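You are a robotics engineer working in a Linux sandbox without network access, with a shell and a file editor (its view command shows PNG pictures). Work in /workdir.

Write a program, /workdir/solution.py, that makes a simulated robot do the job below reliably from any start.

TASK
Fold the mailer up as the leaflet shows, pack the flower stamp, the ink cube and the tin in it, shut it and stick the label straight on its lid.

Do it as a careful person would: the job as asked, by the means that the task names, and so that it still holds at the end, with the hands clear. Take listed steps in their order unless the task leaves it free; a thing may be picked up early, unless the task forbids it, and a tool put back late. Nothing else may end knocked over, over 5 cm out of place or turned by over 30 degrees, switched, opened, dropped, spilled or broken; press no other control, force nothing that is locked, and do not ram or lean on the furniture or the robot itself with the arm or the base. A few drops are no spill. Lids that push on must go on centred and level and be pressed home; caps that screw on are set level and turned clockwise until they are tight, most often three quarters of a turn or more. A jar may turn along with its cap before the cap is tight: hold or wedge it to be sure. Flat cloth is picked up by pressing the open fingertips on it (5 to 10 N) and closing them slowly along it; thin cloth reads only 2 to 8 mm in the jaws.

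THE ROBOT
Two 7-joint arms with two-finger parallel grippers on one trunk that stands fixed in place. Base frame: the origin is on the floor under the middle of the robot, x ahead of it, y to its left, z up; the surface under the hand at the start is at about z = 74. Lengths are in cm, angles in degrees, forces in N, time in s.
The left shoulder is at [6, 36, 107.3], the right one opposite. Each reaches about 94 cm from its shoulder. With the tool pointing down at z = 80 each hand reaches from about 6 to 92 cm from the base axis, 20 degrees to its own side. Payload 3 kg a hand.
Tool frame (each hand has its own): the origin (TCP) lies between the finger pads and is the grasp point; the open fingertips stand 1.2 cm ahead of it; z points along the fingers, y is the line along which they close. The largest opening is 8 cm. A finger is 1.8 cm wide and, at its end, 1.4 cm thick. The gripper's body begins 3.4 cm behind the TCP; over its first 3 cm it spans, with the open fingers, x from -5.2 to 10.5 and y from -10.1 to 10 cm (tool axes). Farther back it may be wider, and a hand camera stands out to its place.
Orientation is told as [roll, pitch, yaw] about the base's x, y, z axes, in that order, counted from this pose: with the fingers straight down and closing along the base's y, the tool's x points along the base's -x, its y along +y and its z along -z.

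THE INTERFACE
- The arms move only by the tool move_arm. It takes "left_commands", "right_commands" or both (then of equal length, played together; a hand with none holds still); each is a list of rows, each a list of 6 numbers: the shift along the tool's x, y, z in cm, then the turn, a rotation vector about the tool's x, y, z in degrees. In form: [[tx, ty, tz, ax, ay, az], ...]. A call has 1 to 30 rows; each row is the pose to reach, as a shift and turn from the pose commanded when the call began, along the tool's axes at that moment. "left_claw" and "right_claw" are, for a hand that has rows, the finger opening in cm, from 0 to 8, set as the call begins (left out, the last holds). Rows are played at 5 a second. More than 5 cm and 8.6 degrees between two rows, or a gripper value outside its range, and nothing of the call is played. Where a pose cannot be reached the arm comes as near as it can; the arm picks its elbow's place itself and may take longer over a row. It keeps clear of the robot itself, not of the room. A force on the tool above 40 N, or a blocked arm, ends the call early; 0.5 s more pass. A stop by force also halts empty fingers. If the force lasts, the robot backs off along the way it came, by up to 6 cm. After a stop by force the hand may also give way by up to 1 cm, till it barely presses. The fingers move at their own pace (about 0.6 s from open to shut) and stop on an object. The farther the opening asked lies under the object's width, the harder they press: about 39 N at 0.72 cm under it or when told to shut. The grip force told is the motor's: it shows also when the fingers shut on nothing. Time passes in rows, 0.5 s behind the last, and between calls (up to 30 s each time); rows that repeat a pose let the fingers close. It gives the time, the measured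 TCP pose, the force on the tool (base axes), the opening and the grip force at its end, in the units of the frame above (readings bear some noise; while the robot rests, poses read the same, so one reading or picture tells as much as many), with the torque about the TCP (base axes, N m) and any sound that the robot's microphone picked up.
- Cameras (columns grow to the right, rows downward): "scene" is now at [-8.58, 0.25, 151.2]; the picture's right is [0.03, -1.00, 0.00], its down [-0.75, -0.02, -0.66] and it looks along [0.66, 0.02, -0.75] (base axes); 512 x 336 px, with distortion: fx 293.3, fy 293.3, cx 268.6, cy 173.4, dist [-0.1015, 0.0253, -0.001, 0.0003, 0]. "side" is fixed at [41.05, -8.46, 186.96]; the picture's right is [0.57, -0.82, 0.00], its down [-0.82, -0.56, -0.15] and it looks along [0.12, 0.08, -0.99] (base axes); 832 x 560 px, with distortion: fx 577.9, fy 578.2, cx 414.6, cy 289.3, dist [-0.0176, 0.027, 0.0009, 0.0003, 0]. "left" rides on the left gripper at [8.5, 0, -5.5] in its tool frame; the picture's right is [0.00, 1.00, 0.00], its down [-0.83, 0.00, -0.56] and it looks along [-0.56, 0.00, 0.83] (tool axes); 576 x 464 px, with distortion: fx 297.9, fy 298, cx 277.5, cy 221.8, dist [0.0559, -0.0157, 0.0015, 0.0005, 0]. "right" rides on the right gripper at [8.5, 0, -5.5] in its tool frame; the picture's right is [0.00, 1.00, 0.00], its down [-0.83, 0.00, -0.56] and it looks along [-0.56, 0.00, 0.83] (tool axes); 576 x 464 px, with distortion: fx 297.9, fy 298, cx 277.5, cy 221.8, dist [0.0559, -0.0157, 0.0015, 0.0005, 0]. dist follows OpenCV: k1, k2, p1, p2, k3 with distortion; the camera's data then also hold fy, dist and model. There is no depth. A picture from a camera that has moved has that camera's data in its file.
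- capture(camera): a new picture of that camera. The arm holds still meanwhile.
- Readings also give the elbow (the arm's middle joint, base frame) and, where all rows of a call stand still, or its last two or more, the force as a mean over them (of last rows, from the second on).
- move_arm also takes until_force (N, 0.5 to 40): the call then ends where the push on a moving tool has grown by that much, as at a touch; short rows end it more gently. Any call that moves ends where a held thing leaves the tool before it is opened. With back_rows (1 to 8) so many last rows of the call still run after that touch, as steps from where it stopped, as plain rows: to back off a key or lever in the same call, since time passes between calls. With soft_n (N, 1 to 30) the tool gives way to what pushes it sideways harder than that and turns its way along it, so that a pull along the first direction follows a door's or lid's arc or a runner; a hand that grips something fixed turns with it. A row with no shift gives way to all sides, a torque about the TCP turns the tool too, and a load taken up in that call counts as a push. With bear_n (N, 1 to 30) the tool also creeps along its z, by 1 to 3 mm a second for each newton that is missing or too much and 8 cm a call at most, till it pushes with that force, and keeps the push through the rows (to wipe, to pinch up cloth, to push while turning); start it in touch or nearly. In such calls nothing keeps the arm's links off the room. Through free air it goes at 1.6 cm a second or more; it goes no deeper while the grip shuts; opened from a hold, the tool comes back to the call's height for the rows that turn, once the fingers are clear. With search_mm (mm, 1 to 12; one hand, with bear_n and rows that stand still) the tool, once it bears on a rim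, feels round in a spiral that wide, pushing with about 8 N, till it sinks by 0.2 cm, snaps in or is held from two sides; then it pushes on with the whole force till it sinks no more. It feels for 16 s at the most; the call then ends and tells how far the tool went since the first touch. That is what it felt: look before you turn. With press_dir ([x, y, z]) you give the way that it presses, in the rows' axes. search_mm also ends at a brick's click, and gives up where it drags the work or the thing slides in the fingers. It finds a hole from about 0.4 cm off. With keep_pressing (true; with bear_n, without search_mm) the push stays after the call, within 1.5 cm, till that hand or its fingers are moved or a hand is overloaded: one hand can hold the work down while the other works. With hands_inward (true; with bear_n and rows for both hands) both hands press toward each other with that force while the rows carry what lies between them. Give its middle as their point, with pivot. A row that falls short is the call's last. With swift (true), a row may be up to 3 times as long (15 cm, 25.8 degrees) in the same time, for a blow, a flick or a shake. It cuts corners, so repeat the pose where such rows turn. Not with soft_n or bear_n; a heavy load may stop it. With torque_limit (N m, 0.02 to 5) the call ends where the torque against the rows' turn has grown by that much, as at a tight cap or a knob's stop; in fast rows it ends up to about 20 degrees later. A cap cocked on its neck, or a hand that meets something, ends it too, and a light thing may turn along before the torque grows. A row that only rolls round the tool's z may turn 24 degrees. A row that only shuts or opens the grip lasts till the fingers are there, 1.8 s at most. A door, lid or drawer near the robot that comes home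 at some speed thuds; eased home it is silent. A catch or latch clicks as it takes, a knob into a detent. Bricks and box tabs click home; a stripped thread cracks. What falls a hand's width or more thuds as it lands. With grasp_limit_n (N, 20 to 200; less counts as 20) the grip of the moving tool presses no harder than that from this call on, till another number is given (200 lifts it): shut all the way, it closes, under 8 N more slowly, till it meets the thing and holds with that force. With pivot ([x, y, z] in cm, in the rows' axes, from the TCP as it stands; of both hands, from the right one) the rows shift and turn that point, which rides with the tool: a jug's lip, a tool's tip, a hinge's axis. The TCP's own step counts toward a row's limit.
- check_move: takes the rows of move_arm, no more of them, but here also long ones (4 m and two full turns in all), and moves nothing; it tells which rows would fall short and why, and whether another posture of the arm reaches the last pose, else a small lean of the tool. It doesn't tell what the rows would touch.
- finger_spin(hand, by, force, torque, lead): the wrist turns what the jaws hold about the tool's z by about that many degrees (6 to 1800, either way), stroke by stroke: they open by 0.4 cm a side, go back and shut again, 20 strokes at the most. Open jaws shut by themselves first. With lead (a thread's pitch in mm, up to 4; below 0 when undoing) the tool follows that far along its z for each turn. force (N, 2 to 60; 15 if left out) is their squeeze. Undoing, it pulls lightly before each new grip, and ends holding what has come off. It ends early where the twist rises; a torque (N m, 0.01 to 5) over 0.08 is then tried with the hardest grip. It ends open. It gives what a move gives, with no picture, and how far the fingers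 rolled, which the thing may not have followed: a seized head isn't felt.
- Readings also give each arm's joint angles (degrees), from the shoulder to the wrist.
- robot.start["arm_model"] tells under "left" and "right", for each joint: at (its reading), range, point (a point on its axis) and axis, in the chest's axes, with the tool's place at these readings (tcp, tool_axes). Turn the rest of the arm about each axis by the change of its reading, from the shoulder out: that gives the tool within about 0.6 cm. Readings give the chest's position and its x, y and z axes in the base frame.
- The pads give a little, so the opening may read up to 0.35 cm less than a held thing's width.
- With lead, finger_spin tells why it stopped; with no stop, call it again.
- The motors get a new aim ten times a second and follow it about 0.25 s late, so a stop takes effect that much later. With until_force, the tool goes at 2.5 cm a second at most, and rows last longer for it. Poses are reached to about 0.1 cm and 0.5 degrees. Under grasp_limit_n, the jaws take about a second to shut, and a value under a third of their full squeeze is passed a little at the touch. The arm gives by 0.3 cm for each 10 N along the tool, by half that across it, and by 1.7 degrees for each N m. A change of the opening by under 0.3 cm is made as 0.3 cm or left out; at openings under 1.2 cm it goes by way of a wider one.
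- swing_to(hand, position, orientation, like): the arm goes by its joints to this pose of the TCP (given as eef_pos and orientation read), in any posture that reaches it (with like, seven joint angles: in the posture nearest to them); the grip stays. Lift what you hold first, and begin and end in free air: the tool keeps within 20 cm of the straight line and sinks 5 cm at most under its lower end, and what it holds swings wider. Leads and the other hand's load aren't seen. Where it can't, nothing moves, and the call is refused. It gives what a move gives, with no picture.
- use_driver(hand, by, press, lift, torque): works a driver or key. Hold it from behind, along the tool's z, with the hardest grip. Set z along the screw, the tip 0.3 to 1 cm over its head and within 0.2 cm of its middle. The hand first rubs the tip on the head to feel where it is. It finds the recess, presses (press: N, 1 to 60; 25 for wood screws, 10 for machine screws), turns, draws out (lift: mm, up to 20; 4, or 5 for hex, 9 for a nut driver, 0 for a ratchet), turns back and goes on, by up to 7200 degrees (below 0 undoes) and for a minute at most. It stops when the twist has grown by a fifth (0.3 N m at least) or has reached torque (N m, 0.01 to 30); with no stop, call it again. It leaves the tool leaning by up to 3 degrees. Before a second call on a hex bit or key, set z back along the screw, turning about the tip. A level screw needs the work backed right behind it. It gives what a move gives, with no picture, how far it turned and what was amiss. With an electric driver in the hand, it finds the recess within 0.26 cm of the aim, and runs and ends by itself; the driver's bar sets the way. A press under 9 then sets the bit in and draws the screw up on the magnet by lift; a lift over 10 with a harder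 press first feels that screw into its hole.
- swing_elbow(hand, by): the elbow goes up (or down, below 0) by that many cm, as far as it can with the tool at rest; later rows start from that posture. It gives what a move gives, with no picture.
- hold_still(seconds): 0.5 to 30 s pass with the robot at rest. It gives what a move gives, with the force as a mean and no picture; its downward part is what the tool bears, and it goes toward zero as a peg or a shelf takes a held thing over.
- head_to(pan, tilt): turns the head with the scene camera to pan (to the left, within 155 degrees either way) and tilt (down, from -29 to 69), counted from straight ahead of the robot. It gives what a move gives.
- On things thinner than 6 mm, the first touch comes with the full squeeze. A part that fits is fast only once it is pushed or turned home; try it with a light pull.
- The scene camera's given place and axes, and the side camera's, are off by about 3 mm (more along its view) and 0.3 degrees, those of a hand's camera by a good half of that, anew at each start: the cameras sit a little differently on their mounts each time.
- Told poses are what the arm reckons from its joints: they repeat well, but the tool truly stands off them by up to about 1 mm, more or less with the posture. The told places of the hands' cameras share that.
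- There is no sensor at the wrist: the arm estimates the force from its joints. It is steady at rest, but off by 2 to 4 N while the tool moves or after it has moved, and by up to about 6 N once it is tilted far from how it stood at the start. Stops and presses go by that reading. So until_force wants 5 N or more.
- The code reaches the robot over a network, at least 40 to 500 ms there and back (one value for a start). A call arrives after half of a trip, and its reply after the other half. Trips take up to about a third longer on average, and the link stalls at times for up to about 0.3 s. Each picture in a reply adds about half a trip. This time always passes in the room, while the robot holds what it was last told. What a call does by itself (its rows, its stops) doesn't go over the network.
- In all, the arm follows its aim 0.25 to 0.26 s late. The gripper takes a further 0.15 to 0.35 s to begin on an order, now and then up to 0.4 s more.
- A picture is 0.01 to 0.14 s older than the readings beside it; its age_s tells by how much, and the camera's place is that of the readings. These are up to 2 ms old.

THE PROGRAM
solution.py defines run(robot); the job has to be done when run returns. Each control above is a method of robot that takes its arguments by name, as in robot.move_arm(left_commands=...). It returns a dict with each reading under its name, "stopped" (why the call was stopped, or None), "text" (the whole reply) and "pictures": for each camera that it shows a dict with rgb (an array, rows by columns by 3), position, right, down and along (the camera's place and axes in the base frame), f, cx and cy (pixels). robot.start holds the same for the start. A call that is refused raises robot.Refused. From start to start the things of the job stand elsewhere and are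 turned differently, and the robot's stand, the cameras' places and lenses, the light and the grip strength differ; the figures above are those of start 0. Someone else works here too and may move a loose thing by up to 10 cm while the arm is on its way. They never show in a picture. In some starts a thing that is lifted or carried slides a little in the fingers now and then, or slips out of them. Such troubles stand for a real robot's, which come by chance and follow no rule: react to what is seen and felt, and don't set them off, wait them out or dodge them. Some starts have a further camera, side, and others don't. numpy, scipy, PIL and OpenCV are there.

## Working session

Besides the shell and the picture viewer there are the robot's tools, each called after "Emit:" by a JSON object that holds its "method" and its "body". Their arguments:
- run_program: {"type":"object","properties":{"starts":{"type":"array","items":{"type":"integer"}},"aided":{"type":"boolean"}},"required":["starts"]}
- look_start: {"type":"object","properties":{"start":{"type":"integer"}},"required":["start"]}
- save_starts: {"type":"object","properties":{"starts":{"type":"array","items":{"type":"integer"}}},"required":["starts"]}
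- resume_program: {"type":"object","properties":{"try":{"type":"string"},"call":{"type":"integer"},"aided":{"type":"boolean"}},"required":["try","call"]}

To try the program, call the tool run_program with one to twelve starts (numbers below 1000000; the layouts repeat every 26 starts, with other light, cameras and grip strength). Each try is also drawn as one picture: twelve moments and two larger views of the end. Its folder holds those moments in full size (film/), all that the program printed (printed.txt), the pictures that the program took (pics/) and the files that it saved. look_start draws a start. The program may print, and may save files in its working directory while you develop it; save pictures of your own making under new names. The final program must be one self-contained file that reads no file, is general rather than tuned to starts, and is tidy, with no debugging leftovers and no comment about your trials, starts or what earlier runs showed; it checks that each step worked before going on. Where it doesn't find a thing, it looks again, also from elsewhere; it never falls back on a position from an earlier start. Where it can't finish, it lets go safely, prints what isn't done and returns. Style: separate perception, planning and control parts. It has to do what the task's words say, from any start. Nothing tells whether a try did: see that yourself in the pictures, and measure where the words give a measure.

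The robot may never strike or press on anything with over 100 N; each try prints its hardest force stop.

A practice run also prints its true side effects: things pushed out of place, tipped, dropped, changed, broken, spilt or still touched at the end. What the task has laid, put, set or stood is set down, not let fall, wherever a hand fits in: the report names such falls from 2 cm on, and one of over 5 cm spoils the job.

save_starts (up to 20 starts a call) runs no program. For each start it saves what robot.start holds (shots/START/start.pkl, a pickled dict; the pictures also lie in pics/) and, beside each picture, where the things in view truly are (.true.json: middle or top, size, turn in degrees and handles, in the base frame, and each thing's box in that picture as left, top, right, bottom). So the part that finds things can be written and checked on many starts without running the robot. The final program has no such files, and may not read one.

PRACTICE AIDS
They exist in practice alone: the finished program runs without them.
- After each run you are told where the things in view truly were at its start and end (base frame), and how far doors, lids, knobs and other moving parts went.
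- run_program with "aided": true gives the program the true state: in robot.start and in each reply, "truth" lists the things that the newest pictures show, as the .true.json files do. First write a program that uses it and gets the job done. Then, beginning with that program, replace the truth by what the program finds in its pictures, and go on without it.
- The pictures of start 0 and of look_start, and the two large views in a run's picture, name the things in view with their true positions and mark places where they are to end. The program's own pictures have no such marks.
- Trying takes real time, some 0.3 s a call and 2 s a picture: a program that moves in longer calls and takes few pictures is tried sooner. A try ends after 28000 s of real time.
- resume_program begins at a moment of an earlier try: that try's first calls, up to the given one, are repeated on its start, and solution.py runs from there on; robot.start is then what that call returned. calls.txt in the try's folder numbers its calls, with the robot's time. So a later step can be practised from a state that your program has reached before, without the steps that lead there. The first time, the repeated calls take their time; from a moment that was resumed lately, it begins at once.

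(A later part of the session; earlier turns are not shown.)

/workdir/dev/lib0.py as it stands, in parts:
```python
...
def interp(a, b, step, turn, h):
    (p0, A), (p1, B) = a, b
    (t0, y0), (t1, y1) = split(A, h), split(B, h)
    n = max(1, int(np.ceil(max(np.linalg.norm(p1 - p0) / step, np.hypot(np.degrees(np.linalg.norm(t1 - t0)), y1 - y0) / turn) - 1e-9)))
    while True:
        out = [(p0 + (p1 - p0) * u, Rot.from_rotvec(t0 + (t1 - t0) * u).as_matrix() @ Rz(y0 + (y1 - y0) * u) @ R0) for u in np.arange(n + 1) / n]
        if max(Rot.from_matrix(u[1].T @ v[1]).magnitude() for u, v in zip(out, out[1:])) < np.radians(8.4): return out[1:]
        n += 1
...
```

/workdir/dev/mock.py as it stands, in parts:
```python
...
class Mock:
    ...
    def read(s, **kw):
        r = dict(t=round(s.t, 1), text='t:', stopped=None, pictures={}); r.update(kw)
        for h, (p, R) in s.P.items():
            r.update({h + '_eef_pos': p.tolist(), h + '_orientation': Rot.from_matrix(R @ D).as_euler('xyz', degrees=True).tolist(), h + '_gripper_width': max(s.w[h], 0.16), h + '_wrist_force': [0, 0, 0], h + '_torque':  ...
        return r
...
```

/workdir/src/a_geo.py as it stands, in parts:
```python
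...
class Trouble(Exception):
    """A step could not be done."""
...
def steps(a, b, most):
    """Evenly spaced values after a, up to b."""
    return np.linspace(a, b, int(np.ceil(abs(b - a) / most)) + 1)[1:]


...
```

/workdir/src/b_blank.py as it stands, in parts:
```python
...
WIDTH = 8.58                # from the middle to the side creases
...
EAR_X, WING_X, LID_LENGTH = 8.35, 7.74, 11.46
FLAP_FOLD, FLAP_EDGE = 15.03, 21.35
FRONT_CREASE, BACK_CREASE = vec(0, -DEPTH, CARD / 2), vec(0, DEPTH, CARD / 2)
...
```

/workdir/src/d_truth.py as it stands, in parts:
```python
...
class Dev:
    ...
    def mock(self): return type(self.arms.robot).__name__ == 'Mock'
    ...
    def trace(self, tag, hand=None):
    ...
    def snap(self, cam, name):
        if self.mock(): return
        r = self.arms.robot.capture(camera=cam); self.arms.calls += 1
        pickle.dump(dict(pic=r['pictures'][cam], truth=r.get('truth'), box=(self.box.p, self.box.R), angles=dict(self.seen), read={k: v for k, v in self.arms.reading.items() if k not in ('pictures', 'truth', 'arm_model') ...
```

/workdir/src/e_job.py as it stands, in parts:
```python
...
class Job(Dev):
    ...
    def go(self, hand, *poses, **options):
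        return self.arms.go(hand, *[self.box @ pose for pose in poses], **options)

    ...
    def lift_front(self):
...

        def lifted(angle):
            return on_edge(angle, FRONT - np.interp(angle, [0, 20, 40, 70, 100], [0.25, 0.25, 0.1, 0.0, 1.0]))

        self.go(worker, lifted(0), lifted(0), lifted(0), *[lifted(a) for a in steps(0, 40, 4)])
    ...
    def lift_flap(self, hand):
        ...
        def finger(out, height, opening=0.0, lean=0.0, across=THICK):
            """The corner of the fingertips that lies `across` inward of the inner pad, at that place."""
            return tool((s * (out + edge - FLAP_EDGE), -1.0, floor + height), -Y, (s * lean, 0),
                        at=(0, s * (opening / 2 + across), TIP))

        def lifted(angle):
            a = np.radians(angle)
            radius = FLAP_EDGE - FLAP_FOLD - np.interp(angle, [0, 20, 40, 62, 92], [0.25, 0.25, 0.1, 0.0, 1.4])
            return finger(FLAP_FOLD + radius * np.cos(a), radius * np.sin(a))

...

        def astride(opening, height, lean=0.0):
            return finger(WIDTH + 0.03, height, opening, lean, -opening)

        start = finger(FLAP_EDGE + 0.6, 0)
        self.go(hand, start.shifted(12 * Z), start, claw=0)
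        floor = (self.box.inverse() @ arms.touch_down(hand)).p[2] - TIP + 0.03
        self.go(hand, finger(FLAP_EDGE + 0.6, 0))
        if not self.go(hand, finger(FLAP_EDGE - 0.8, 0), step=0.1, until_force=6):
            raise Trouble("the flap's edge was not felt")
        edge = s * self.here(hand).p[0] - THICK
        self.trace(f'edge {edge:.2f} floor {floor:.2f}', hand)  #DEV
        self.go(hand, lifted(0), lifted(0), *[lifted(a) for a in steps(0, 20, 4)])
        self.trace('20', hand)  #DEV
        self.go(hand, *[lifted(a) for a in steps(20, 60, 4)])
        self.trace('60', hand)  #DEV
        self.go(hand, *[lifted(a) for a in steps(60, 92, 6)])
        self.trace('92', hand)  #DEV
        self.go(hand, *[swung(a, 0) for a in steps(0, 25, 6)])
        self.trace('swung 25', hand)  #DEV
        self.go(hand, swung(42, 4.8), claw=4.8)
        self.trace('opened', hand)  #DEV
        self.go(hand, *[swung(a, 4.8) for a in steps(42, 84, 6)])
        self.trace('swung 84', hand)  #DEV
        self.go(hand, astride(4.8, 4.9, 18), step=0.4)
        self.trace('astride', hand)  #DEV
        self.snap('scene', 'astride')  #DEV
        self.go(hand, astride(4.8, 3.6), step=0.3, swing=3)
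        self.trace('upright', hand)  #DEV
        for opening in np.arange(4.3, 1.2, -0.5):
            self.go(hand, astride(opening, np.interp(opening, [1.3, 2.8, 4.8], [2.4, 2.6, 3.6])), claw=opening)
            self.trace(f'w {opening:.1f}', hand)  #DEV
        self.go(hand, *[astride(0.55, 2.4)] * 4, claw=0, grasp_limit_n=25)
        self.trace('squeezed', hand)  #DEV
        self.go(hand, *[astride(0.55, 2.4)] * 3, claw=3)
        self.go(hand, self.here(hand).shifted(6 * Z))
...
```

Emit:
{"method": "resume_program", "body": {"try": "runs/032_start25", "call": 69, "aided": true}}

```text
start 25: the program ran to its end; ended at 223 s after 24 calls; force stops 0; side effects: kit box right inner is still touched; picture: runs/033_start25/film.png
truly, at the start (base frame, cm): mailer middle [50.1, -3.6, 74.1], turned -84.0 degrees; flower stamp middle [59.6, 36.7, 75.8], turned -58.0 degrees; mailer inside top [50.5, -3.5, 74.2], turned -84.0 degrees; ink cube middle [52.3, 32.8, 75.8], turned -68.0 degrees; tin middle [44.9, 29.0, 75.7], turned -62.0 degrees; label middle [55.3, -38.5, 81.5], turned -76.0 degrees; mailer right back ear middle [60.1, -13.5, 74.1], turned to 0.0 degrees (shut 90.0, open 0.0); mailer right lid wing middle [69.0, -11.6, 74.1], turned to 0.0 degrees (shut 90.0, open 0.0); label feeder middle [59.5, -37.5, 77.7], turned -76.0 degrees; mailer right inner wall middle [52.1, -21.8, 74.1], turned to 0.0 degrees (shut 90.0, open 0.0); mailer right wall top middle [51.8, -18.5, 74.1], turned to 0.0 degrees (shut 90.0, open 0.0); mailer right outer wall middle [51.4, -15.2, 74.1], turned to -0.0 degrees (shut 90.0, open 0.0); mailer back wall middle [59.0, -2.6, 74.1], turned to -0.0 degrees (shut 90.0, open 0.0); mailer lid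 middle [67.8, -1.6, 74.1], turned to -0.0 degrees (shut 90.0, open 0.0); project board middle [52.3, 32.8, 74.4], turned -62.0 degrees; mailer left inner wall middle [48.1, 14.6, 74.1], turned to 0.0 degrees (shut 90.0, open 0.0)
truly, at the end (base frame, cm): mailer middle [51.6, -3.7, 74.1], turned -88.0 degrees; flower stamp middle [59.6, 36.7, 75.8], turned -58.0 degrees; mailer inside top [52.0, -3.7, 74.2], turned -88.0 degrees; ink cube middle [52.3, 32.8, 75.8], turned -68.0 degrees; tin middle [44.9, 29.0, 75.7], turned -62.0 degrees; label middle [55.3, -38.5, 81.5], turned -76.0 degrees; mailer right inner wall middle [52.1, -22.0, 74.1], turned to 1.0 degrees (shut 90.0, open 0.0); mailer right wall top middle [52.0, -18.7, 74.1], turned to -0.6 degrees (shut 90.0, open 0.0); mailer right outer wall middle [51.9, -15.4, 74.1], turned to -0.4 degrees (shut 90.0, open 0.0); mailer left front ear middle [47.5, 4.5, 77.5], turned to 90.4 degrees (shut 90.0, open 0.0); mailer left back ear middle [55.7, 4.9, 77.7], turned to 87.1 degrees (shut 90.0, open 0.0); mailer right front ear middle [45.4, -14.8, 77.0], turned to -0.9 degrees (shut 90.0, open 0.0); mailer left outer wall middle [51.3, 8.0, 74.1], turned to 0.5 degrees (shut 90.0, open 0.0); mailer right back ear middle [58.7, -14.4, 76.9], turned to -0.9 degrees (shut 90.0, open 0.0); mailer left lid wing middle [60.8, 6.7, 85.6], turned to 0.6 degrees (shut 90.0, open 0.0); mailer left inner wall middle [51.2, 13.5, 76.5], turned to 51.9 degrees (shut 90.0, open 0.0)
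truly, parts that move: mailer right back ear turns from 90 (shut) to 0 (open) degrees: 0 at the start, -0.9 to 0 on the way, -0.9 at the end; mailer right lid wing turns from 90 (shut) to 0 (open) degrees: 0 at the start, 0 to 0 on the way, 0 at the end; mailer right inner wall turns from 90 (shut) to 0 (open) degrees: 0 at the start, 0 to 1.1 on the way, 1 at the end; mailer right wall top turns from 90 (shut) to 0 (open) degrees: 0 at the start, -0.8 to 0.1 on the way, -0.6 at the end; mailer right outer wall turns from 90 (shut) to 0 (open) degrees: -0 at the start, -0.5 to 1.7 on the way, -0.4 at the end; mailer back wall turns from 90 (shut) to 0 (open) degrees: -0 at the start, -0 to 72.3 on the way, 72.2 at the end; mailer lid turns from 90 (shut) to 0 (open) degrees: -0 at the start, -0 to -0 on the way, -0 at the end; mailer left inner wall turns from 90 (shut) to 0 (open) degrees: 0 at the start, 0 to 98.4 on the way, 51.9 at the end
```

```bash
cd /workdir && ./L 1 190
```

```text
/workdir/runs/033_start25 04:21:02
== lift_flap('left') call 0
194 edge 21.24 floor 0.08: f~79 b~69 (51.6,-3.7,0.1 -89 0) Lfe=90 | l p=[-22.64  -0.96   1.31] F=[-1.7  1.5 -0.6] w=0.0 q=[ 28  27  -5 139  10  13  14]
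196 20: f~76 b~73 (51.6,-3.7,0.1 -88 0) Lt=9 Li=10 Lfe=90 Lbe=87 | l p=[-22.25  -1.02   3.24] F=[-7.8 -1.5 -0.5] w=0.0 q=[ 29  24  -6 140   8  15  16]
198 60: f~76 b~73 (51.6,-3.7,0.1 -88 0) Lt=15 Li=47 Lfe=90 Lbe=87 | l p=[-19.48  -1.01   6.75] F=[-2.9 -1.6 -0.4] w=0.0 q=[ 33  19  -7 139   6  21  20]
200 92: f~76 b~73 (51.6,-3.7,0.1 -88 0) Lt=10 Li=86 Lfe=90 Lbe=87 | l p=[-16.14  -1.08   6.2 ] F=[-1.9  0.8  1. ] w=0.0 q=[ 36  22  -7 136   6  21  24]
202 swung 25: f~73 b~69 (51.6,-3.7,0.6 -88 3) Lo=13 Lt=10 Li=98 Lfe=90 Lbe=87 Ro=2 | l p=[-13.51  -1.03   8.4 ] F=[-1.8 -1.6 -0.5] w=0.0 q=[ 35  20  -4 134   9  23  23]
203 opened: f~76 b~73 (51.6,-3.7,0.1 -88 0) Li=52 Lfe=90 Lbe=87 | l p=[-13.69  -1.06   8.5 ] F=[ 0.6 -0.8 -0.5] w=4.75 q=[ 26  19   3 136  21  19  10]
205 swung 84: f~76 b~73 (51.6,-3.7,0.1 -88 0) Li=52 Lfe=90 Lbe=87 | l p=[-8.15 -1.11  6.82] F=[-1.3 -0.9 -0.3] w=4.75 q=[ 21  25  14 132  34  15   1]
207 astride: b~73 (51.6,-3.7,0.1 -88 0) F=78 Lfe=90 Lbe=87 | l p=[-6.51 -1.08  6.88] F=[-1.3 -0.7 -1. ] w=4.75 q=[ 23  26  13 130  33  15   4]
209 upright: (51.6,-3.7,0.1 -88 0) F=78 B=72 Lfe=90 Lbe=87 | l p=[-6.09 -1.03  4.83] F=[ 0.6 -0.1  2.1] w=4.75 q=[ 46  30  -8 124  10  25  30]
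210 w 4.3: (51.6,-3.7,0.1 -88 0) F=78 B=72 Lfe=90 Lbe=87 | l p=[-6.3  -1.09  4.68] F=[ 1.1 -0.3  1.8] w=4.25 q=[ 46  30  -8 124  10  25  30]
212 w 3.8: (51.6,-3.7,0.1 -88 0) F=78 B=72 Lfe=90 Lbe=87 | l p=[-6.57 -1.04  4.37] F=[ 0.8 -0.9  1.7] w=3.75 q=[ 46  30  -8 124  10  25  30]
213 w 3.3: b~73 (51.6,-3.7,0.1 -88 0) F=78 Lfe=90 Lbe=87 | l p=[-6.86 -1.02  4.07] F=[ 0.6 -0.7  1.2] w=3.25 q=[ 45  30  -8 125  10  24  29]
214 w 2.8: (51.6,-3.7,0.1 -88 0) F=78 Li=52 Lfe=90 Lbe=87 | l p=[-7.09 -1.05  3.89] F=[1.  0.1 1.8] w=2.75 q=[ 45  31  -8 125  10  24  29]
216 w 2.3: (51.6,-3.7,0.1 -88 0) F=78 Li=52 Lfe=90 Lbe=87 | l p=[-7.3  -1.09  3.81] F=[1.1 0.2 1.3] w=2.25 q=[ 45  31  -8 125  10  23  29]
217 w 1.8: (51.6,-3.7,0.1 -88 0) F=78 Li=52 Lfe=90 Lbe=87 | l p=[-7.53 -1.07  3.7 ] F=[0.4 0.2 1.1] w=1.75 q=[ 45  30  -8 125  10  23  29]
218 w 1.3: (51.6,-3.7,0.1 -88 0) F=78 Li=52 Lfe=90 Lbe=87 | l p=[-7.82 -1.02  3.64] F=[ 0.6 -0.4  0.8] w=1.25 q=[ 44  30  -8 126  10  23  28]
220 squeezed: (51.6,-3.7,0.1 -88 0) F=78 Li=52 Lfe=91 Lbe=87 | l p=[-8.26 -1.09  3.72] F=[0.1 0.8 0.2] w=0.15 q=[ 44  30  -8 126  10  22  28]
223 released: f~76 b~73 (51.6,-3.7,0.1 -88 0) Li=52 Lfe=90 Lbe=87 | l p=[-8.22 -1.06  9.7 ] F=[ 0.2 -0.6  0.1] w=2.96 q=[ 46  22 -10 128   7  30  30]
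== end call 24
```

```bash
cd /workdir && python3 - <<'E'
s=open('src/e_job.py').read()
a=s.index('        def lifted(angle):\n            a = np.radians(angle)\n            radius = FLAP_EDGE'); b=s.index('        def astride')
s=s[:a]+'''        def lifted(angle, opening=0.0):
            a = np.radians(angle)
            radius = FLAP_EDGE - WIDTH - np.interp(angle, [0, 25, 45, 60, 80], [0.25, 0.25, 0.3, 0.5, 1.6])
            return finger(WIDTH + radius * np.cos(a), radius * np.sin(a), opening)

        def folded(angle):
            a, radius = np.radians(angle), np.interp(angle, [0, 30, 80], [4.8, 4.6, 5.2])
            return finger(WIDTH - radius * np.sin(a), 6.3 + radius * np.cos(a), 4.8, np.interp(angle, [0, 50], [5, 18]))

'''+s[b:]
a=s.index("        self.go(hand, lifted(0), lifted(0), *[lifted(a) for a in steps(0, 20, 4)])"); b=s.index("        self.go(hand, astride(4.8, 4.9, 18), step=0.4)")
s=s[:a]+'''        self.go(hand, lifted(0), lifted(0), *[lifted(a) for a in steps(0, 10, 2)])
        self.trace('10', hand)  #DEV
        self.go(hand, *[lifted(a) for a in steps(10, 25, 3)])
        self.trace('25', hand)  #DEV
        self.go(hand, *[lifted(a) for a in steps(25, 55, 3)])
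        self.trace('55', hand)  #DEV
        self.go(hand, *[lifted(a) for a in steps(55, 80, 4)])
        self.trace('80', hand)  #DEV
        self.go(hand, lifted(80, 4.8), lifted(80, 4.8), claw=4.8)
        self.trace('opened', hand)  #DEV
        self.go(hand, folded(0), *[folded(a) for a in steps(0, 30, 6)], step=0.6)
        self.trace('folded 30', hand)  #DEV
        self.go(hand, *[folded(a) for a in steps(30, 80, 6)])
        self.trace('folded 80', hand)  #DEV
'''+s[b:]
s=s.replace("        self.snap('scene', 'astride')  #DEV\n","")
open('src/e_job.py','w').write(s)
s=open('src/b_blank.py').read()
s=s.replace("FLAP_FOLD, FLAP_EDGE = 15.03, 21.35","FLAP_EDGE = 21.35")
open('src/b_blank.py','w').write(s)
E
./build "lift_flap('left')"
```

```text
(no output)
```

Emit:
{"method": "resume_program", "body": {"try": "runs/032_start25", "call": 69, "aided": true}}

```text
start 25: the program ran to its end; ended at 226 s after 24 calls; force stops 0; side effects: kit box right inner is still touched; picture: runs/034_start25/film.png
truly, at the start (base frame, cm): mailer middle [50.1, -3.6, 74.1], turned -84.0 degrees; flower stamp middle [59.6, 36.7, 75.8], turned -58.0 degrees; mailer inside top [50.5, -3.5, 74.2], turned -84.0 degrees; ink cube middle [52.3, 32.8, 75.8], turned -68.0 degrees; tin middle [44.9, 29.0, 75.7], turned -62.0 degrees; label middle [55.3, -38.5, 81.5], turned -76.0 degrees; mailer right back ear middle [60.1, -13.5, 74.1], turned to 0.0 degrees (shut 90.0, open 0.0); mailer right lid wing middle [69.0, -11.6, 74.1], turned to 0.0 degrees (shut 90.0, open 0.0); label feeder middle [59.5, -37.5, 77.7], turned -76.0 degrees; mailer right inner wall middle [52.1, -21.8, 74.1], turned to 0.0 degrees (shut 90.0, open 0.0); mailer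 right wall top middle [51.8, -18.5, 74.1], turned to 0.0 degrees (shut 90.0, open 0.0); mailer right outer wall middle [51.4, -15.2, 74.1], turned to -0.0 degrees (shut 90.0, open 0.0); mailer back wall middle [59.0, -2.6, 74.1], turned to -0.0 degrees (shut 90.0, open 0.0); mailer lid middle [67.8, -1.6, 74.1], turned to -0.0 degrees (shut 90.0, open 0.0); project board middle [52.3, 32.8, 74.4], turned -62.0 degrees; mailer left inner wall middle [48.1, 14.6, 74.1], turned to 0.0 degrees (shut 90.0, open 0.0)
truly, at the end (base frame, cm): mailer middle [51.6, -3.7, 74.1], turned -89.0 degrees; flower stamp middle [59.6, 36.7, 75.8], turned -58.0 degrees; mailer inside top [52.0, -3.7, 74.2], turned -89.0 degrees; ink cube middle [52.3, 32.8, 75.8], turned -68.0 degrees; tin middle [44.9, 29.0, 75.7], turned -62.0 degrees; label middle [55.3, -38.5, 81.5], turned -76.0 degrees; mailer right inner wall middle [52.1, -22.0, 74.1], turned to 0.9 degrees (shut 90.0, open 0.0); mailer right wall top middle [52.0, -18.7, 74.1], turned to -0.8 degrees (shut 90.0, open 0.0); mailer right outer wall middle [51.9, -15.4, 74.1], turned to -0.0 degrees (shut 90.0, open 0.0); mailer left front ear middle [47.5, 4.5, 77.5], turned to 90.4 degrees (shut 90.0, open 0.0); mailer left back ear middle [55.7, 4.9, 77.7], turned to 87.2 degrees (shut 90.0, open 0.0); mailer right front ear middle [45.4, -14.8, 77.0], turned to -0.9 degrees (shut 90.0, open 0.0); mailer left outer wall middle [51.3, 8.0, 74.1], turned to 0.3 degrees (shut 90.0, open 0.0); mailer right back ear middle [58.7, -14.5, 76.9], turned to -0.9 degrees (shut 90.0, open 0.0); mailer left lid wing middle [60.8, 6.6, 85.6], turned to 0.6 degrees (shut 90.0, open 0.0); mailer left wall top middle [51.3, 11.3, 74.1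], turned to -0.3 degrees (shut 90.0, open 0.0)
truly, parts that move: mailer right back ear turns from 90 (shut) to 0 (open) degrees: 0 at the start, -0.9 to 0 on the way, -0.9 at the end; mailer right lid wing turns from 90 (shut) to 0 (open) degrees: 0 at the start, 0 to 0 on the way, 0 at the end; mailer right inner wall turns from 90 (shut) to 0 (open) degrees: 0 at the start, 0 to 0.9 on the way, 0.9 at the end; mailer right wall top turns from 90 (shut) to 0 (open) degrees: 0 at the start, -0.8 to 0 on the way, -0.8 at the end; mailer right outer wall turns from 90 (shut) to 0 (open) degrees: -0 at the start, -0 to -0 on the way, -0 at the end; mailer back wall turns from 90 (shut) to 0 (open) degrees: -0 at the start, -0 to 72.3 on the way, 72.3 at the end; mailer lid turns from 90 (shut) to 0 (open) degrees: -0 at the start, -0 to -0 on the way, -0 at the end; mailer left inner wall turns from 90 (shut) to 0 (open) degrees: 0 at the start, -0.4 to 9.2 on the way, -0.4 at the end
```

```bash
cd /workdir && ./L 1 190 | sed 's/ q=.*//'
```

```text
/workdir/runs/034_start25 04:24:48
== lift_flap('left') call 0
194 edge 21.22 floor 0.10: f~79 b~69 (51.6,-3.7,0.1 -89 0) Lfe=90 | l p=[-22.62  -0.99   1.28] F=[-2.2  0.6  0.5] w=0.0
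196 10: f~79 b~69 (51.6,-3.7,0.1 -89 0) Lt=9 Li=9 Lfe=90 | l p=[-22.3   -1.     3.46] F=[-3.7  1.3 -1.2] w=0.0
198 25: f~79 b~69 (51.6,-3.7,0.1 -89 0) Lfe=90 Lbe=87 | l p=[-21.16  -1.02   6.57] F=[-0.8 -0.5 -1.1] w=0.0
200 55: f~79 b~69 (51.6,-3.7,0.1 -89 0) Lfe=90 | l p=[-16.89  -1.02  11.42] F=[-1.   0.2 -0.8] w=0.0
202 80: f~79 b~69 (51.6,-3.7,0.1 -89 0) Lfe=90 Lbe=87 | l p=[-11.77  -1.02  12.27] F=[-1.7 -0.7  0.8] w=0.0
203 opened: f~79 b~69 (51.6,-3.7,0.1 -89 0) Lfe=90 Lbe=87 | l p=[-14.17  -0.98  12.26] F=[ 0.5  0.1 -0.1] w=4.76
206 folded 30: f~79 b~69 (51.6,-3.7,0.1 -89 0) Lfe=90 Lbe=87 | l p=[-10.15  -0.99  10.7 ] F=[-0.8 -0.7  0.9] w=4.76
208 folded 80: b~69 (51.6,-3.7,0.1 -89 0) F=78 Lfe=90 Lbe=87 | l p=[-7.25 -0.98  7.28] F=[-0.4 -1.1  1. ] w=4.76
210 astride: (51.6,-3.7,0.1 -89 0) F=78 B=72 Lfe=91 Lbe=87 | l p=[-6.5  -0.95  6.89] F=[-1.8 -1.5  0.8] w=4.76
212 upright: (51.6,-3.7,0.1 -89 0) F=78 B=72 Lfe=90 Lbe=87 | l p=[-6.08 -0.96  4.88] F=[-0.  -0.7  0.7] w=4.76
213 w 4.3: (51.6,-3.7,0.1 -89 0) F=78 B=72 Lfe=90 Lbe=87 | l p=[-6.33 -0.98  4.62] F=[ 0.4 -0.1  0.7] w=4.26
214 w 3.8: (51.6,-3.7,0.1 -89 0) F=78 B=72 Lfe=90 Lbe=87 | l p=[-6.53 -0.98  4.43] F=[1.  0.2 0.9] w=3.76
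216 w 3.3: b~69 (51.6,-3.7,0.1 -89 0) F=78 Lfe=90 Lbe=87 | l p=[-6.82 -0.92  4.13] F=[0.9 0.2 1. ] w=3.26
217 w 2.8: b~69 (51.6,-3.7,0.1 -89 0) F=78 Lfe=90 Lbe=87 | l p=[-7.04 -0.99  3.87] F=[0.1 0.1 1. ] w=2.76
218 w 2.3: b~69 (51.6,-3.7,0.1 -89 0) F=78 Lfe=90 Lbe=87 | l p=[-7.33 -0.93  3.81] F=[ 0.5 -0.1  0.5] w=2.25
220 w 1.8: b~69 (51.6,-3.7,0.1 -89 0) F=78 Lfe=90 Lbe=87 | l p=[-7.53 -1.    3.72] F=[-0.1  0.2  0. ] w=1.76
221 w 1.3: b~69 (51.6,-3.7,0.1 -89 0) F=78 Lfe=90 Lbe=87 | l p=[-7.81 -0.91  3.68] F=[0.  0.  0.1] w=1.27
223 squeezed: b~69 (51.6,-3.7,0.1 -89 0) F=78 Lfe=91 Lbe=87 | l p=[-8.22 -0.97  3.71] F=[-2.2  1.2  1.6] w=0.16
226 released: f~79 b~69 (51.6,-3.7,0.1 -89 0) Lfe=90 Lbe=87 | l p=[-8.21 -1.02  9.64] F=[-0.6  0.3 -0.4] w=2.97
== end call 24
```

```bash
cd /workdir && python3 - <<'E'
s=open('src/e_job.py').read()
s=s.replace("np.interp(angle, [0, 25, 45, 60, 80], [0.25, 0.25, 0.3, 0.5, 1.6])","np.interp(angle, [0, 12, 25, 38, 55, 80], [0.25, 0.45, 0.55, 0.7, 1.0, 1.7])")
s=s.replace("""        self.go(hand, *[lifted(a) for a in steps(10, 25, 3)])
        self.trace('25', hand)  #DEV
        self.go(hand, *[lifted(a) for a in steps(25, 55, 3)])
        self.trace('55', hand)  #DEV
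""","""        for a0, a1 in ((10, 17), (17, 24), (24, 32), (32, 42), (42, 55)):  #DEV
            self.go(hand, *[lifted(a) for a in steps(a0, a1, 2.5)])
            self.trace(f'{a1}', hand)  #DEV
        if not self.mock() and self.seen['left outer'] < 20: raise Trouble('lost')  #DEV
""")
open('src/e_job.py','w').write(s)
E
./build "lift_flap('left')"
```

```text
(no output)
```

Emit:
{"method": "resume_program", "body": {"try": "runs/032_start25", "call": 69, "aided": true}}

```text
start 25: the program ran to its end; ended at 203 s after 10 calls; force stops 0; side effects: kit box right inner is still touched; picture: runs/035_start25/film.png
truly, at the start (base frame, cm): mailer middle [50.1, -3.6, 74.1], turned -84.0 degrees; flower stamp middle [59.6, 36.7, 75.8], turned -58.0 degrees; mailer inside top [50.5, -3.5, 74.2], turned -84.0 degrees; ink cube middle [52.3, 32.8, 75.8], turned -68.0 degrees; tin middle [44.9, 29.0, 75.7], turned -62.0 degrees; label middle [55.3, -38.5, 81.5], turned -76.0 degrees; mailer right back ear middle [60.1, -13.5, 74.1], turned to 0.0 degrees (shut 90.0, open 0.0); mailer right lid wing middle [69.0, -11.6, 74.1], turned to 0.0 degrees (shut 90.0, open 0.0); label feeder middle [59.5, -37.5, 77.7], turned -76.0 degrees; mailer right inner wall middle [52.1, -21.8, 74.1], turned to 0.0 degrees (shut 90.0, open 0.0); mailer right wall top middle [51.8, -18.5, 74.1], turned to 0.0 degrees (shut 90.0, open 0.0); mailer right outer wall middle [51.4, -15.2, 74.1], turned to -0.0 degrees (shut 90.0, open 0.0); mailer back wall middle [59.0, -2.6, 74.1], turned to -0.0 degrees (shut 90.0, open 0.0); mailer lid middle [67.8, -1.6, 74.1], turned to -0.0 degrees (shut 90.0, open 0.0); project board middle [52.3, 32.8, 74.4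], turned -62.0 degrees; mailer left inner wall middle [48.1, 14.6, 74.1], turned to 0.0 degrees (shut 90.0, open 0.0)
truly, at the end (base frame, cm): mailer middle [51.6, -3.7, 74.1], turned -88.0 degrees; flower stamp middle [59.6, 36.7, 75.8], turned -58.0 degrees; mailer inside top [52.0, -3.7, 74.2], turned -88.0 degrees; ink cube middle [52.3, 32.8, 75.8], turned -68.0 degrees; tin middle [44.9, 29.0, 75.7], turned -62.0 degrees; label middle [55.3, -38.5, 81.5], turned -76.0 degrees; mailer right inner wall middle [52.1, -22.0, 74.1], turned to 0.9 degrees (shut 90.0, open 0.0); mailer right wall top middle [52.0, -18.7, 74.1], turned to -0.9 degrees (shut 90.0, open 0.0); mailer right outer wall middle [51.9, -15.4, 74.1], turned to -0.0 degrees (shut 90.0, open 0.0); mailer right front ear middle [45.4, -14.8, 77.0], turned to -0.9 degrees (shut 90.0, open 0.0); mailer right back ear middle [58.7, -14.4, 76.9], turned to -0.9 degrees (shut 90.0, open 0.0); mailer left inner wall middle [51.1, 14.6, 74.3], turned to 0.5 degrees (shut 90.0, open 0.0); mailer left wall top middle [51.2, 11.3, 74.1], turned to 2.8 degrees (shut 90.0, open 0.0); mailer left front ear middle [47.4, 4.5, 77.5], turned to 90.4 degrees (shut 90.0, open 0.0); mailer left outer wall middle [51.3, 8.0, 74.1], turned to 0.0 degrees (shut 90.0, open 0.0); mailer left back ear middle [55.6, 4.9, 77.7], turned to 87.2 degrees (shut 90.0, open 0.0)
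truly, parts that move: mailer right back ear turns from 90 (shut) to 0 (open) degrees: 0 at the start, -0.9 to 0 on the way, -0.9 at the end; mailer right lid wing turns from 90 (shut) to 0 (open) degrees: 0 at the start, 0 to 0 on the way, 0 at the end; mailer right inner wall turns from 90 (shut) to 0 (open) degrees: 0 at the start, 0 to 0.9 on the way, 0.9 at the end; mailer right wall top turns from 90 (shut) to 0 (open) degrees: 0 at the start, -0.9 to 0 on the way, -0.9 at the end; mailer right outer wall turns from 90 (shut) to 0 (open) degrees: -0 at the start, -0 to -0 on the way, -0 at the end; mailer back wall turns from 90 (shut) to 0 (open) degrees: -0 at the start, -0 to -0 on the way, -0 at the end; mailer lid turns from 90 (shut) to 0 (open) degrees: -0 at the start, -0 to -0 on the way, -0 at the end; mailer left inner wall turns from 90 (shut) to 0 (open) degrees: 0 at the start, 0 to 15.7 on the way, 0.5 at the end
```

```bash
cd /workdir && ./L 1 190 | sed 's/ q=.*//'
```

```text
/workdir/runs/035_start25 04:27:42
== lift_flap('left') call 0
194 edge 21.22 floor 0.09: f~79 b~69 (51.6,-3.7,0.1 -89 0) Lfe=90 | l p=[-22.62  -0.94   1.33] F=[-2.6  0.8 -0.5] w=0.0
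196 10: f~76 b~73 (51.6,-3.7,0.1 -88 0) Lt=9 Li=10 Lfe=90 Lbe=87 | l p=[-22.26  -1.01   3.34] F=[-7.4 -1.  -0.6] w=0.0
197 17: f~76 b~75 (51.6,-3.7,0.1 -88 0) Lo=2 Lt=15 Li=15 Lfe=90 Lbe=87 | l p=[-21.67  -1.01   4.83] F=[-4.1  0.9  0.2] w=0.0
198 24: f~76 b~73 (51.6,-3.7,0.1 -88 0) Lo=7 Lt=18 Li=16 Lfe=90 Lbe=87 | l p=[-21.1   -1.03   6.15] F=[-3.9 -1.5 -1. ] w=0.0
200 32: f~76 b~73 (51.6,-3.7,0.1 -88 0) Lt=3 Lfe=90 Lbe=87 | l p=[-20.13  -1.07   7.64] F=[-0.4 -0.2 -1.3] w=0.0
201 42: f~76 b~73 (51.6,-3.7,0.1 -88 0) Lt=3 Lfe=90 Lbe=87 | l p=[-18.76  -1.     9.28] F=[-0.8 -1.  -0.6] w=0.0
203 55: f~76 b~73 (51.6,-3.7,0.1 -88 0) Lt=3 Lfe=90 Lbe=87 | l p=[-16.6   -1.    10.88] F=[-1.3 -0.7 -1. ] w=0.0
['line 624, in run', 'e 1, in <module>', 'line 588, in lift_flap', "    if not self.mock() and self.seen['left outer'] < 20: raise Trouble('lost')  #DEV", '<run_path>.Trouble: lost'] [[35.8,
== end call 10
```

```bash
cd /workdir && ls && cat build && wc -l src/* && cat src/a_geo.py src/b_blank.py
```

```text
L
build
dev
pics
runs
shots
solution.py
src
start0
tmp
#!/bin/bash
cd /workdir; cat src/a_geo.py src/b_blank.py src/c_ctrl.py src/d_truth.py src/e_job.py src/z_run.py > solution.py
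python3 -c "import sys; print('STAGES =', sys.argv[1:])" "$@" >> solution.py
  107 src/a_geo.py
   66 src/b_blank.py
  101 src/c_ctrl.py
   35 src/d_truth.py
  305 src/e_job.py
   13 src/z_run.py
  627 total
import numpy as np
import cv2
from scipy.spatial.transform import Rotation
import pickle, traceback  #DEV
np.set_printoptions(precision=2, suppress=True, linewidth=200)  #DEV
_log = open('log.txt', 'w'); _print = print  #DEV
def print(*a): _print(*a, file=_log, flush=True)  #DEV


class Trouble(Exception):
    """A step could not be done."""


# ---------------------------------------------------------------------------
# Geometry
# ---------------------------------------------------------------------------

X, Y, Z = np.eye(3)
TOOL_DOWN = np.diag([-1.0, 1.0, -1.0])
OUTWARD = {'left': 1.0, 'right': -1.0}      # along the base's y
OTHER = {'left': 'right', 'right': 'left'}


def vec(*v):
    return np.array(v, float)


def unit(v):
    return np.asarray(v, float) / np.linalg.norm(v)


def turn(axis, degrees):
    return Rotation.from_rotvec(unit(axis) * np.radians(degrees)).as_matrix()


def heading(v):
    return np.degrees(np.arctan2(v[1], v[0]))


def wrapped(degrees, middle=0.0, period=360.0):
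    return (degrees - middle + period / 2) % period - period / 2 + middle


def steps(a, b, most):
    """Evenly spaced values after a, up to b."""
    return np.linspace(a, b, int(np.ceil(abs(b - a) / most)) + 1)[1:]


class Pose:
    def __init__(self, p=(0, 0, 0), R=None):
        self.p = np.array(p, float)
        self.R = np.eye(3) if R is None else R

    def __matmul__(self, other):
        if isinstance(other, Pose):
            return Pose(self.p + self.R @ other.p, self.R @ other.R)
        return np.asarray(other, float) @ self.R.T + self.p

    def inverse(self):
        return Pose(-self.R.T @ self.p, self.R.T)

    def shifted(self, v):
        return Pose(self.p + v, self.R)

    def backed(self, distance):
        return self.shifted(-distance * self.R[:, 2])

    def turned(self, point, axis, degrees):
        G = turn(axis, degrees)
        return Pose(point + G @ (self.p - point), G @ self.R)

    @property
    def yaw(self):
        return heading(self.R[:, 0])


def flat_pose(x, y, z, yaw):
    return Pose((x, y, z), turn(Z, yaw))


def tool(point, camera, lean=(0, 0), at=(0, 0, 0)):
    """Tool pose with its fingers down and its camera toward `camera`, leant by `lean` (degrees
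    toward x and y) and placed so that the tool's point `at` lies on `point`."""
    R = turn(Z, heading(camera) - 180) @ TOOL_DOWN
    R = Rotation.from_rotvec(np.radians([-lean[1], lean[0], 0])).as_matrix() @ R
    return Pose(np.asarray(point, float) - R @ np.asarray(at, float), R)


def lean_and_yaw(R, hand):
    """Splits a tool's turn into a lean (rotation vector) and a yaw within that wrist's range."""
    axis = np.cross(-Z, R[:, 2])
    size = np.linalg.norm(axis)
    lean = axis / max(size, 1e-9) * np.arctan2(size, -R[2, 2])
    upright = Rotation.from_rotvec(-lean).as_matrix() @ R @ TOOL_DOWN
    return lean, wrapped(heading(upright[:, 0]), -90 * OUTWARD[hand])


def between(a, b, share, hand):
    (lean_a, yaw_a), (lean_b, yaw_b) = lean_and_yaw(a.R, hand), lean_and_yaw(b.R, hand)
    lean = Rotation.from_rotvec(lean_a + (lean_b - lean_a) * share).as_matrix()
    return Pose(a.p + (b.p - a.p) * share, lean @ turn(Z, yaw_a + (yaw_b - yaw_a) * share) @ TOOL_DOWN)


def rows_needed(a, b, hand, step, swing):
    (lean_a, yaw_a), (lean_b, yaw_b) = lean_and_yaw(a.R, hand), lean_and_yaw(b.R, hand)
    angle = 1.05 * np.hypot(np.degrees(np.linalg.norm(lean_b - lean_a)), yaw_b - yaw_a)
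    return max(1, int(np.ceil(max(np.linalg.norm(b.p - a.p) / step, angle / swing) - 1e-6)))


# ---------------------------------------------------------------------------
# The blank. Its frame: origin under the middle of the base, x to the right, y toward the lid.
# ---------------------------------------------------------------------------

CARD = 0.15                 # thickness
DEPTH = 5.85                # from the middle to the front and back creases
WIDTH = 8.58                # from the middle to the side creases
HEIGHT = 6.2
FRONT = 6.12                # the front wall's height
EAR_X, WING_X, LID_LENGTH = 8.35, 7.74, 11.46
FLAP_EDGE = 21.35
FRONT_CREASE, BACK_CREASE = vec(0, -DEPTH, CARD / 2), vec(0, DEPTH, CARD / 2)


def make_panels():
    """name -> (parent, point on the crease, axis of folding, outline on the flat blank)"""
    def mirrored(outline):
        return [(-x, y) for x, y in outline[::-1]]

    def whole(half):
        return half + mirrored(half)

    panels = {
        'base': (None, None, None, whole([(WIDTH, -DEPTH), (WIDTH, DEPTH)])),
        'front': ('base', (0, -DEPTH), (-1, 0),
                  whole([(0.5, -11.1), (0.95, -11.55), (1.05, -11.97), (EAR_X, -11.97), (EAR_X, -DEPTH)])),
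        'back': ('base', (0, DEPTH), (1, 0), whole([(EAR_X, DEPTH), (EAR_X, 12.05)])),
        'lid': ('back', (0, 12.05), (1, 0), whole([(WING_X, 12.05), (WING_X, 23.51)])),
        'tuck': ('lid', (0, 23.51), (1, 0),
                 whole([(7.38, 23.51), (7.38, 26.9), (7.1, 28.05), (6.3, 28.95), (5.1, 29.27)]))}
    ear = [(EAR_X, 5.97), (13.5, 5.97), (13.8, 6.3), (13.8, 10.2), (11.2, 11.7), (EAR_X, 11.9)]
    side = {
        'outer': ('base', WIDTH, [(WIDTH, -5.9), (14.8, -5.9), (14.8, 5.9), (WIDTH, 5.9)]),
        'top': ('outer', 14.8, [(14.8, -5.62), (15.27, -5.62), (15.27, 5.62), (14.8, 5.62)]),
        'inner': ('top', 15.27, [(15.27, -5.62), (21.35, -5.28), (21.35, 5.28), (15.27, 5.62)]),
        'front ear': ('front', EAR_X, [(x, -y) for x, y in ear[::-1]]),
        'back ear': ('back', EAR_X, ear),
        'wing': ('lid', WING_X, [(WING_X, 12.2), (9.0, 12.55), (10.5, 13.45), (12.0, 15.0), (13.2, 17.15),
                                 (13.2, 21.1), (WING_X, 23.05)])}
    for hand, sign in (('right', 1), ('left', -1)):
        for name, (parent, x, outline) in side.items():
            panels[f'{hand} {name}'] = (f'{hand} {parent}' if parent in side else parent, (sign * x, 0), (0, -sign),
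                                        outline if sign > 0 else mirrored(outline))
    return panels


PANELS = make_panels()


def panel_poses(angles):
    poses = {'base': Pose()}
    for name, (parent, point, axis, _) in PANELS.items():
        if parent:
            poses[name] = poses[parent] @ Pose().turned(vec(*point, CARD / 2), vec(*axis, 0), angles.get(name, 0.0))
    return poses


def panel_outlines(angles):
    return {name: pose @ [(x, y, CARD / 2) for x, y in PANELS[name][3]] for name, pose in panel_poses(angles).items()}


def on_panel(angles, name, x, y, inside=0.0):
    """Where a point of the flat blank, `inside` over a panel's middle plane, is with these folds."""
    return panel_poses(angles)[name] @ vec(x, y, CARD / 2 + inside)
```

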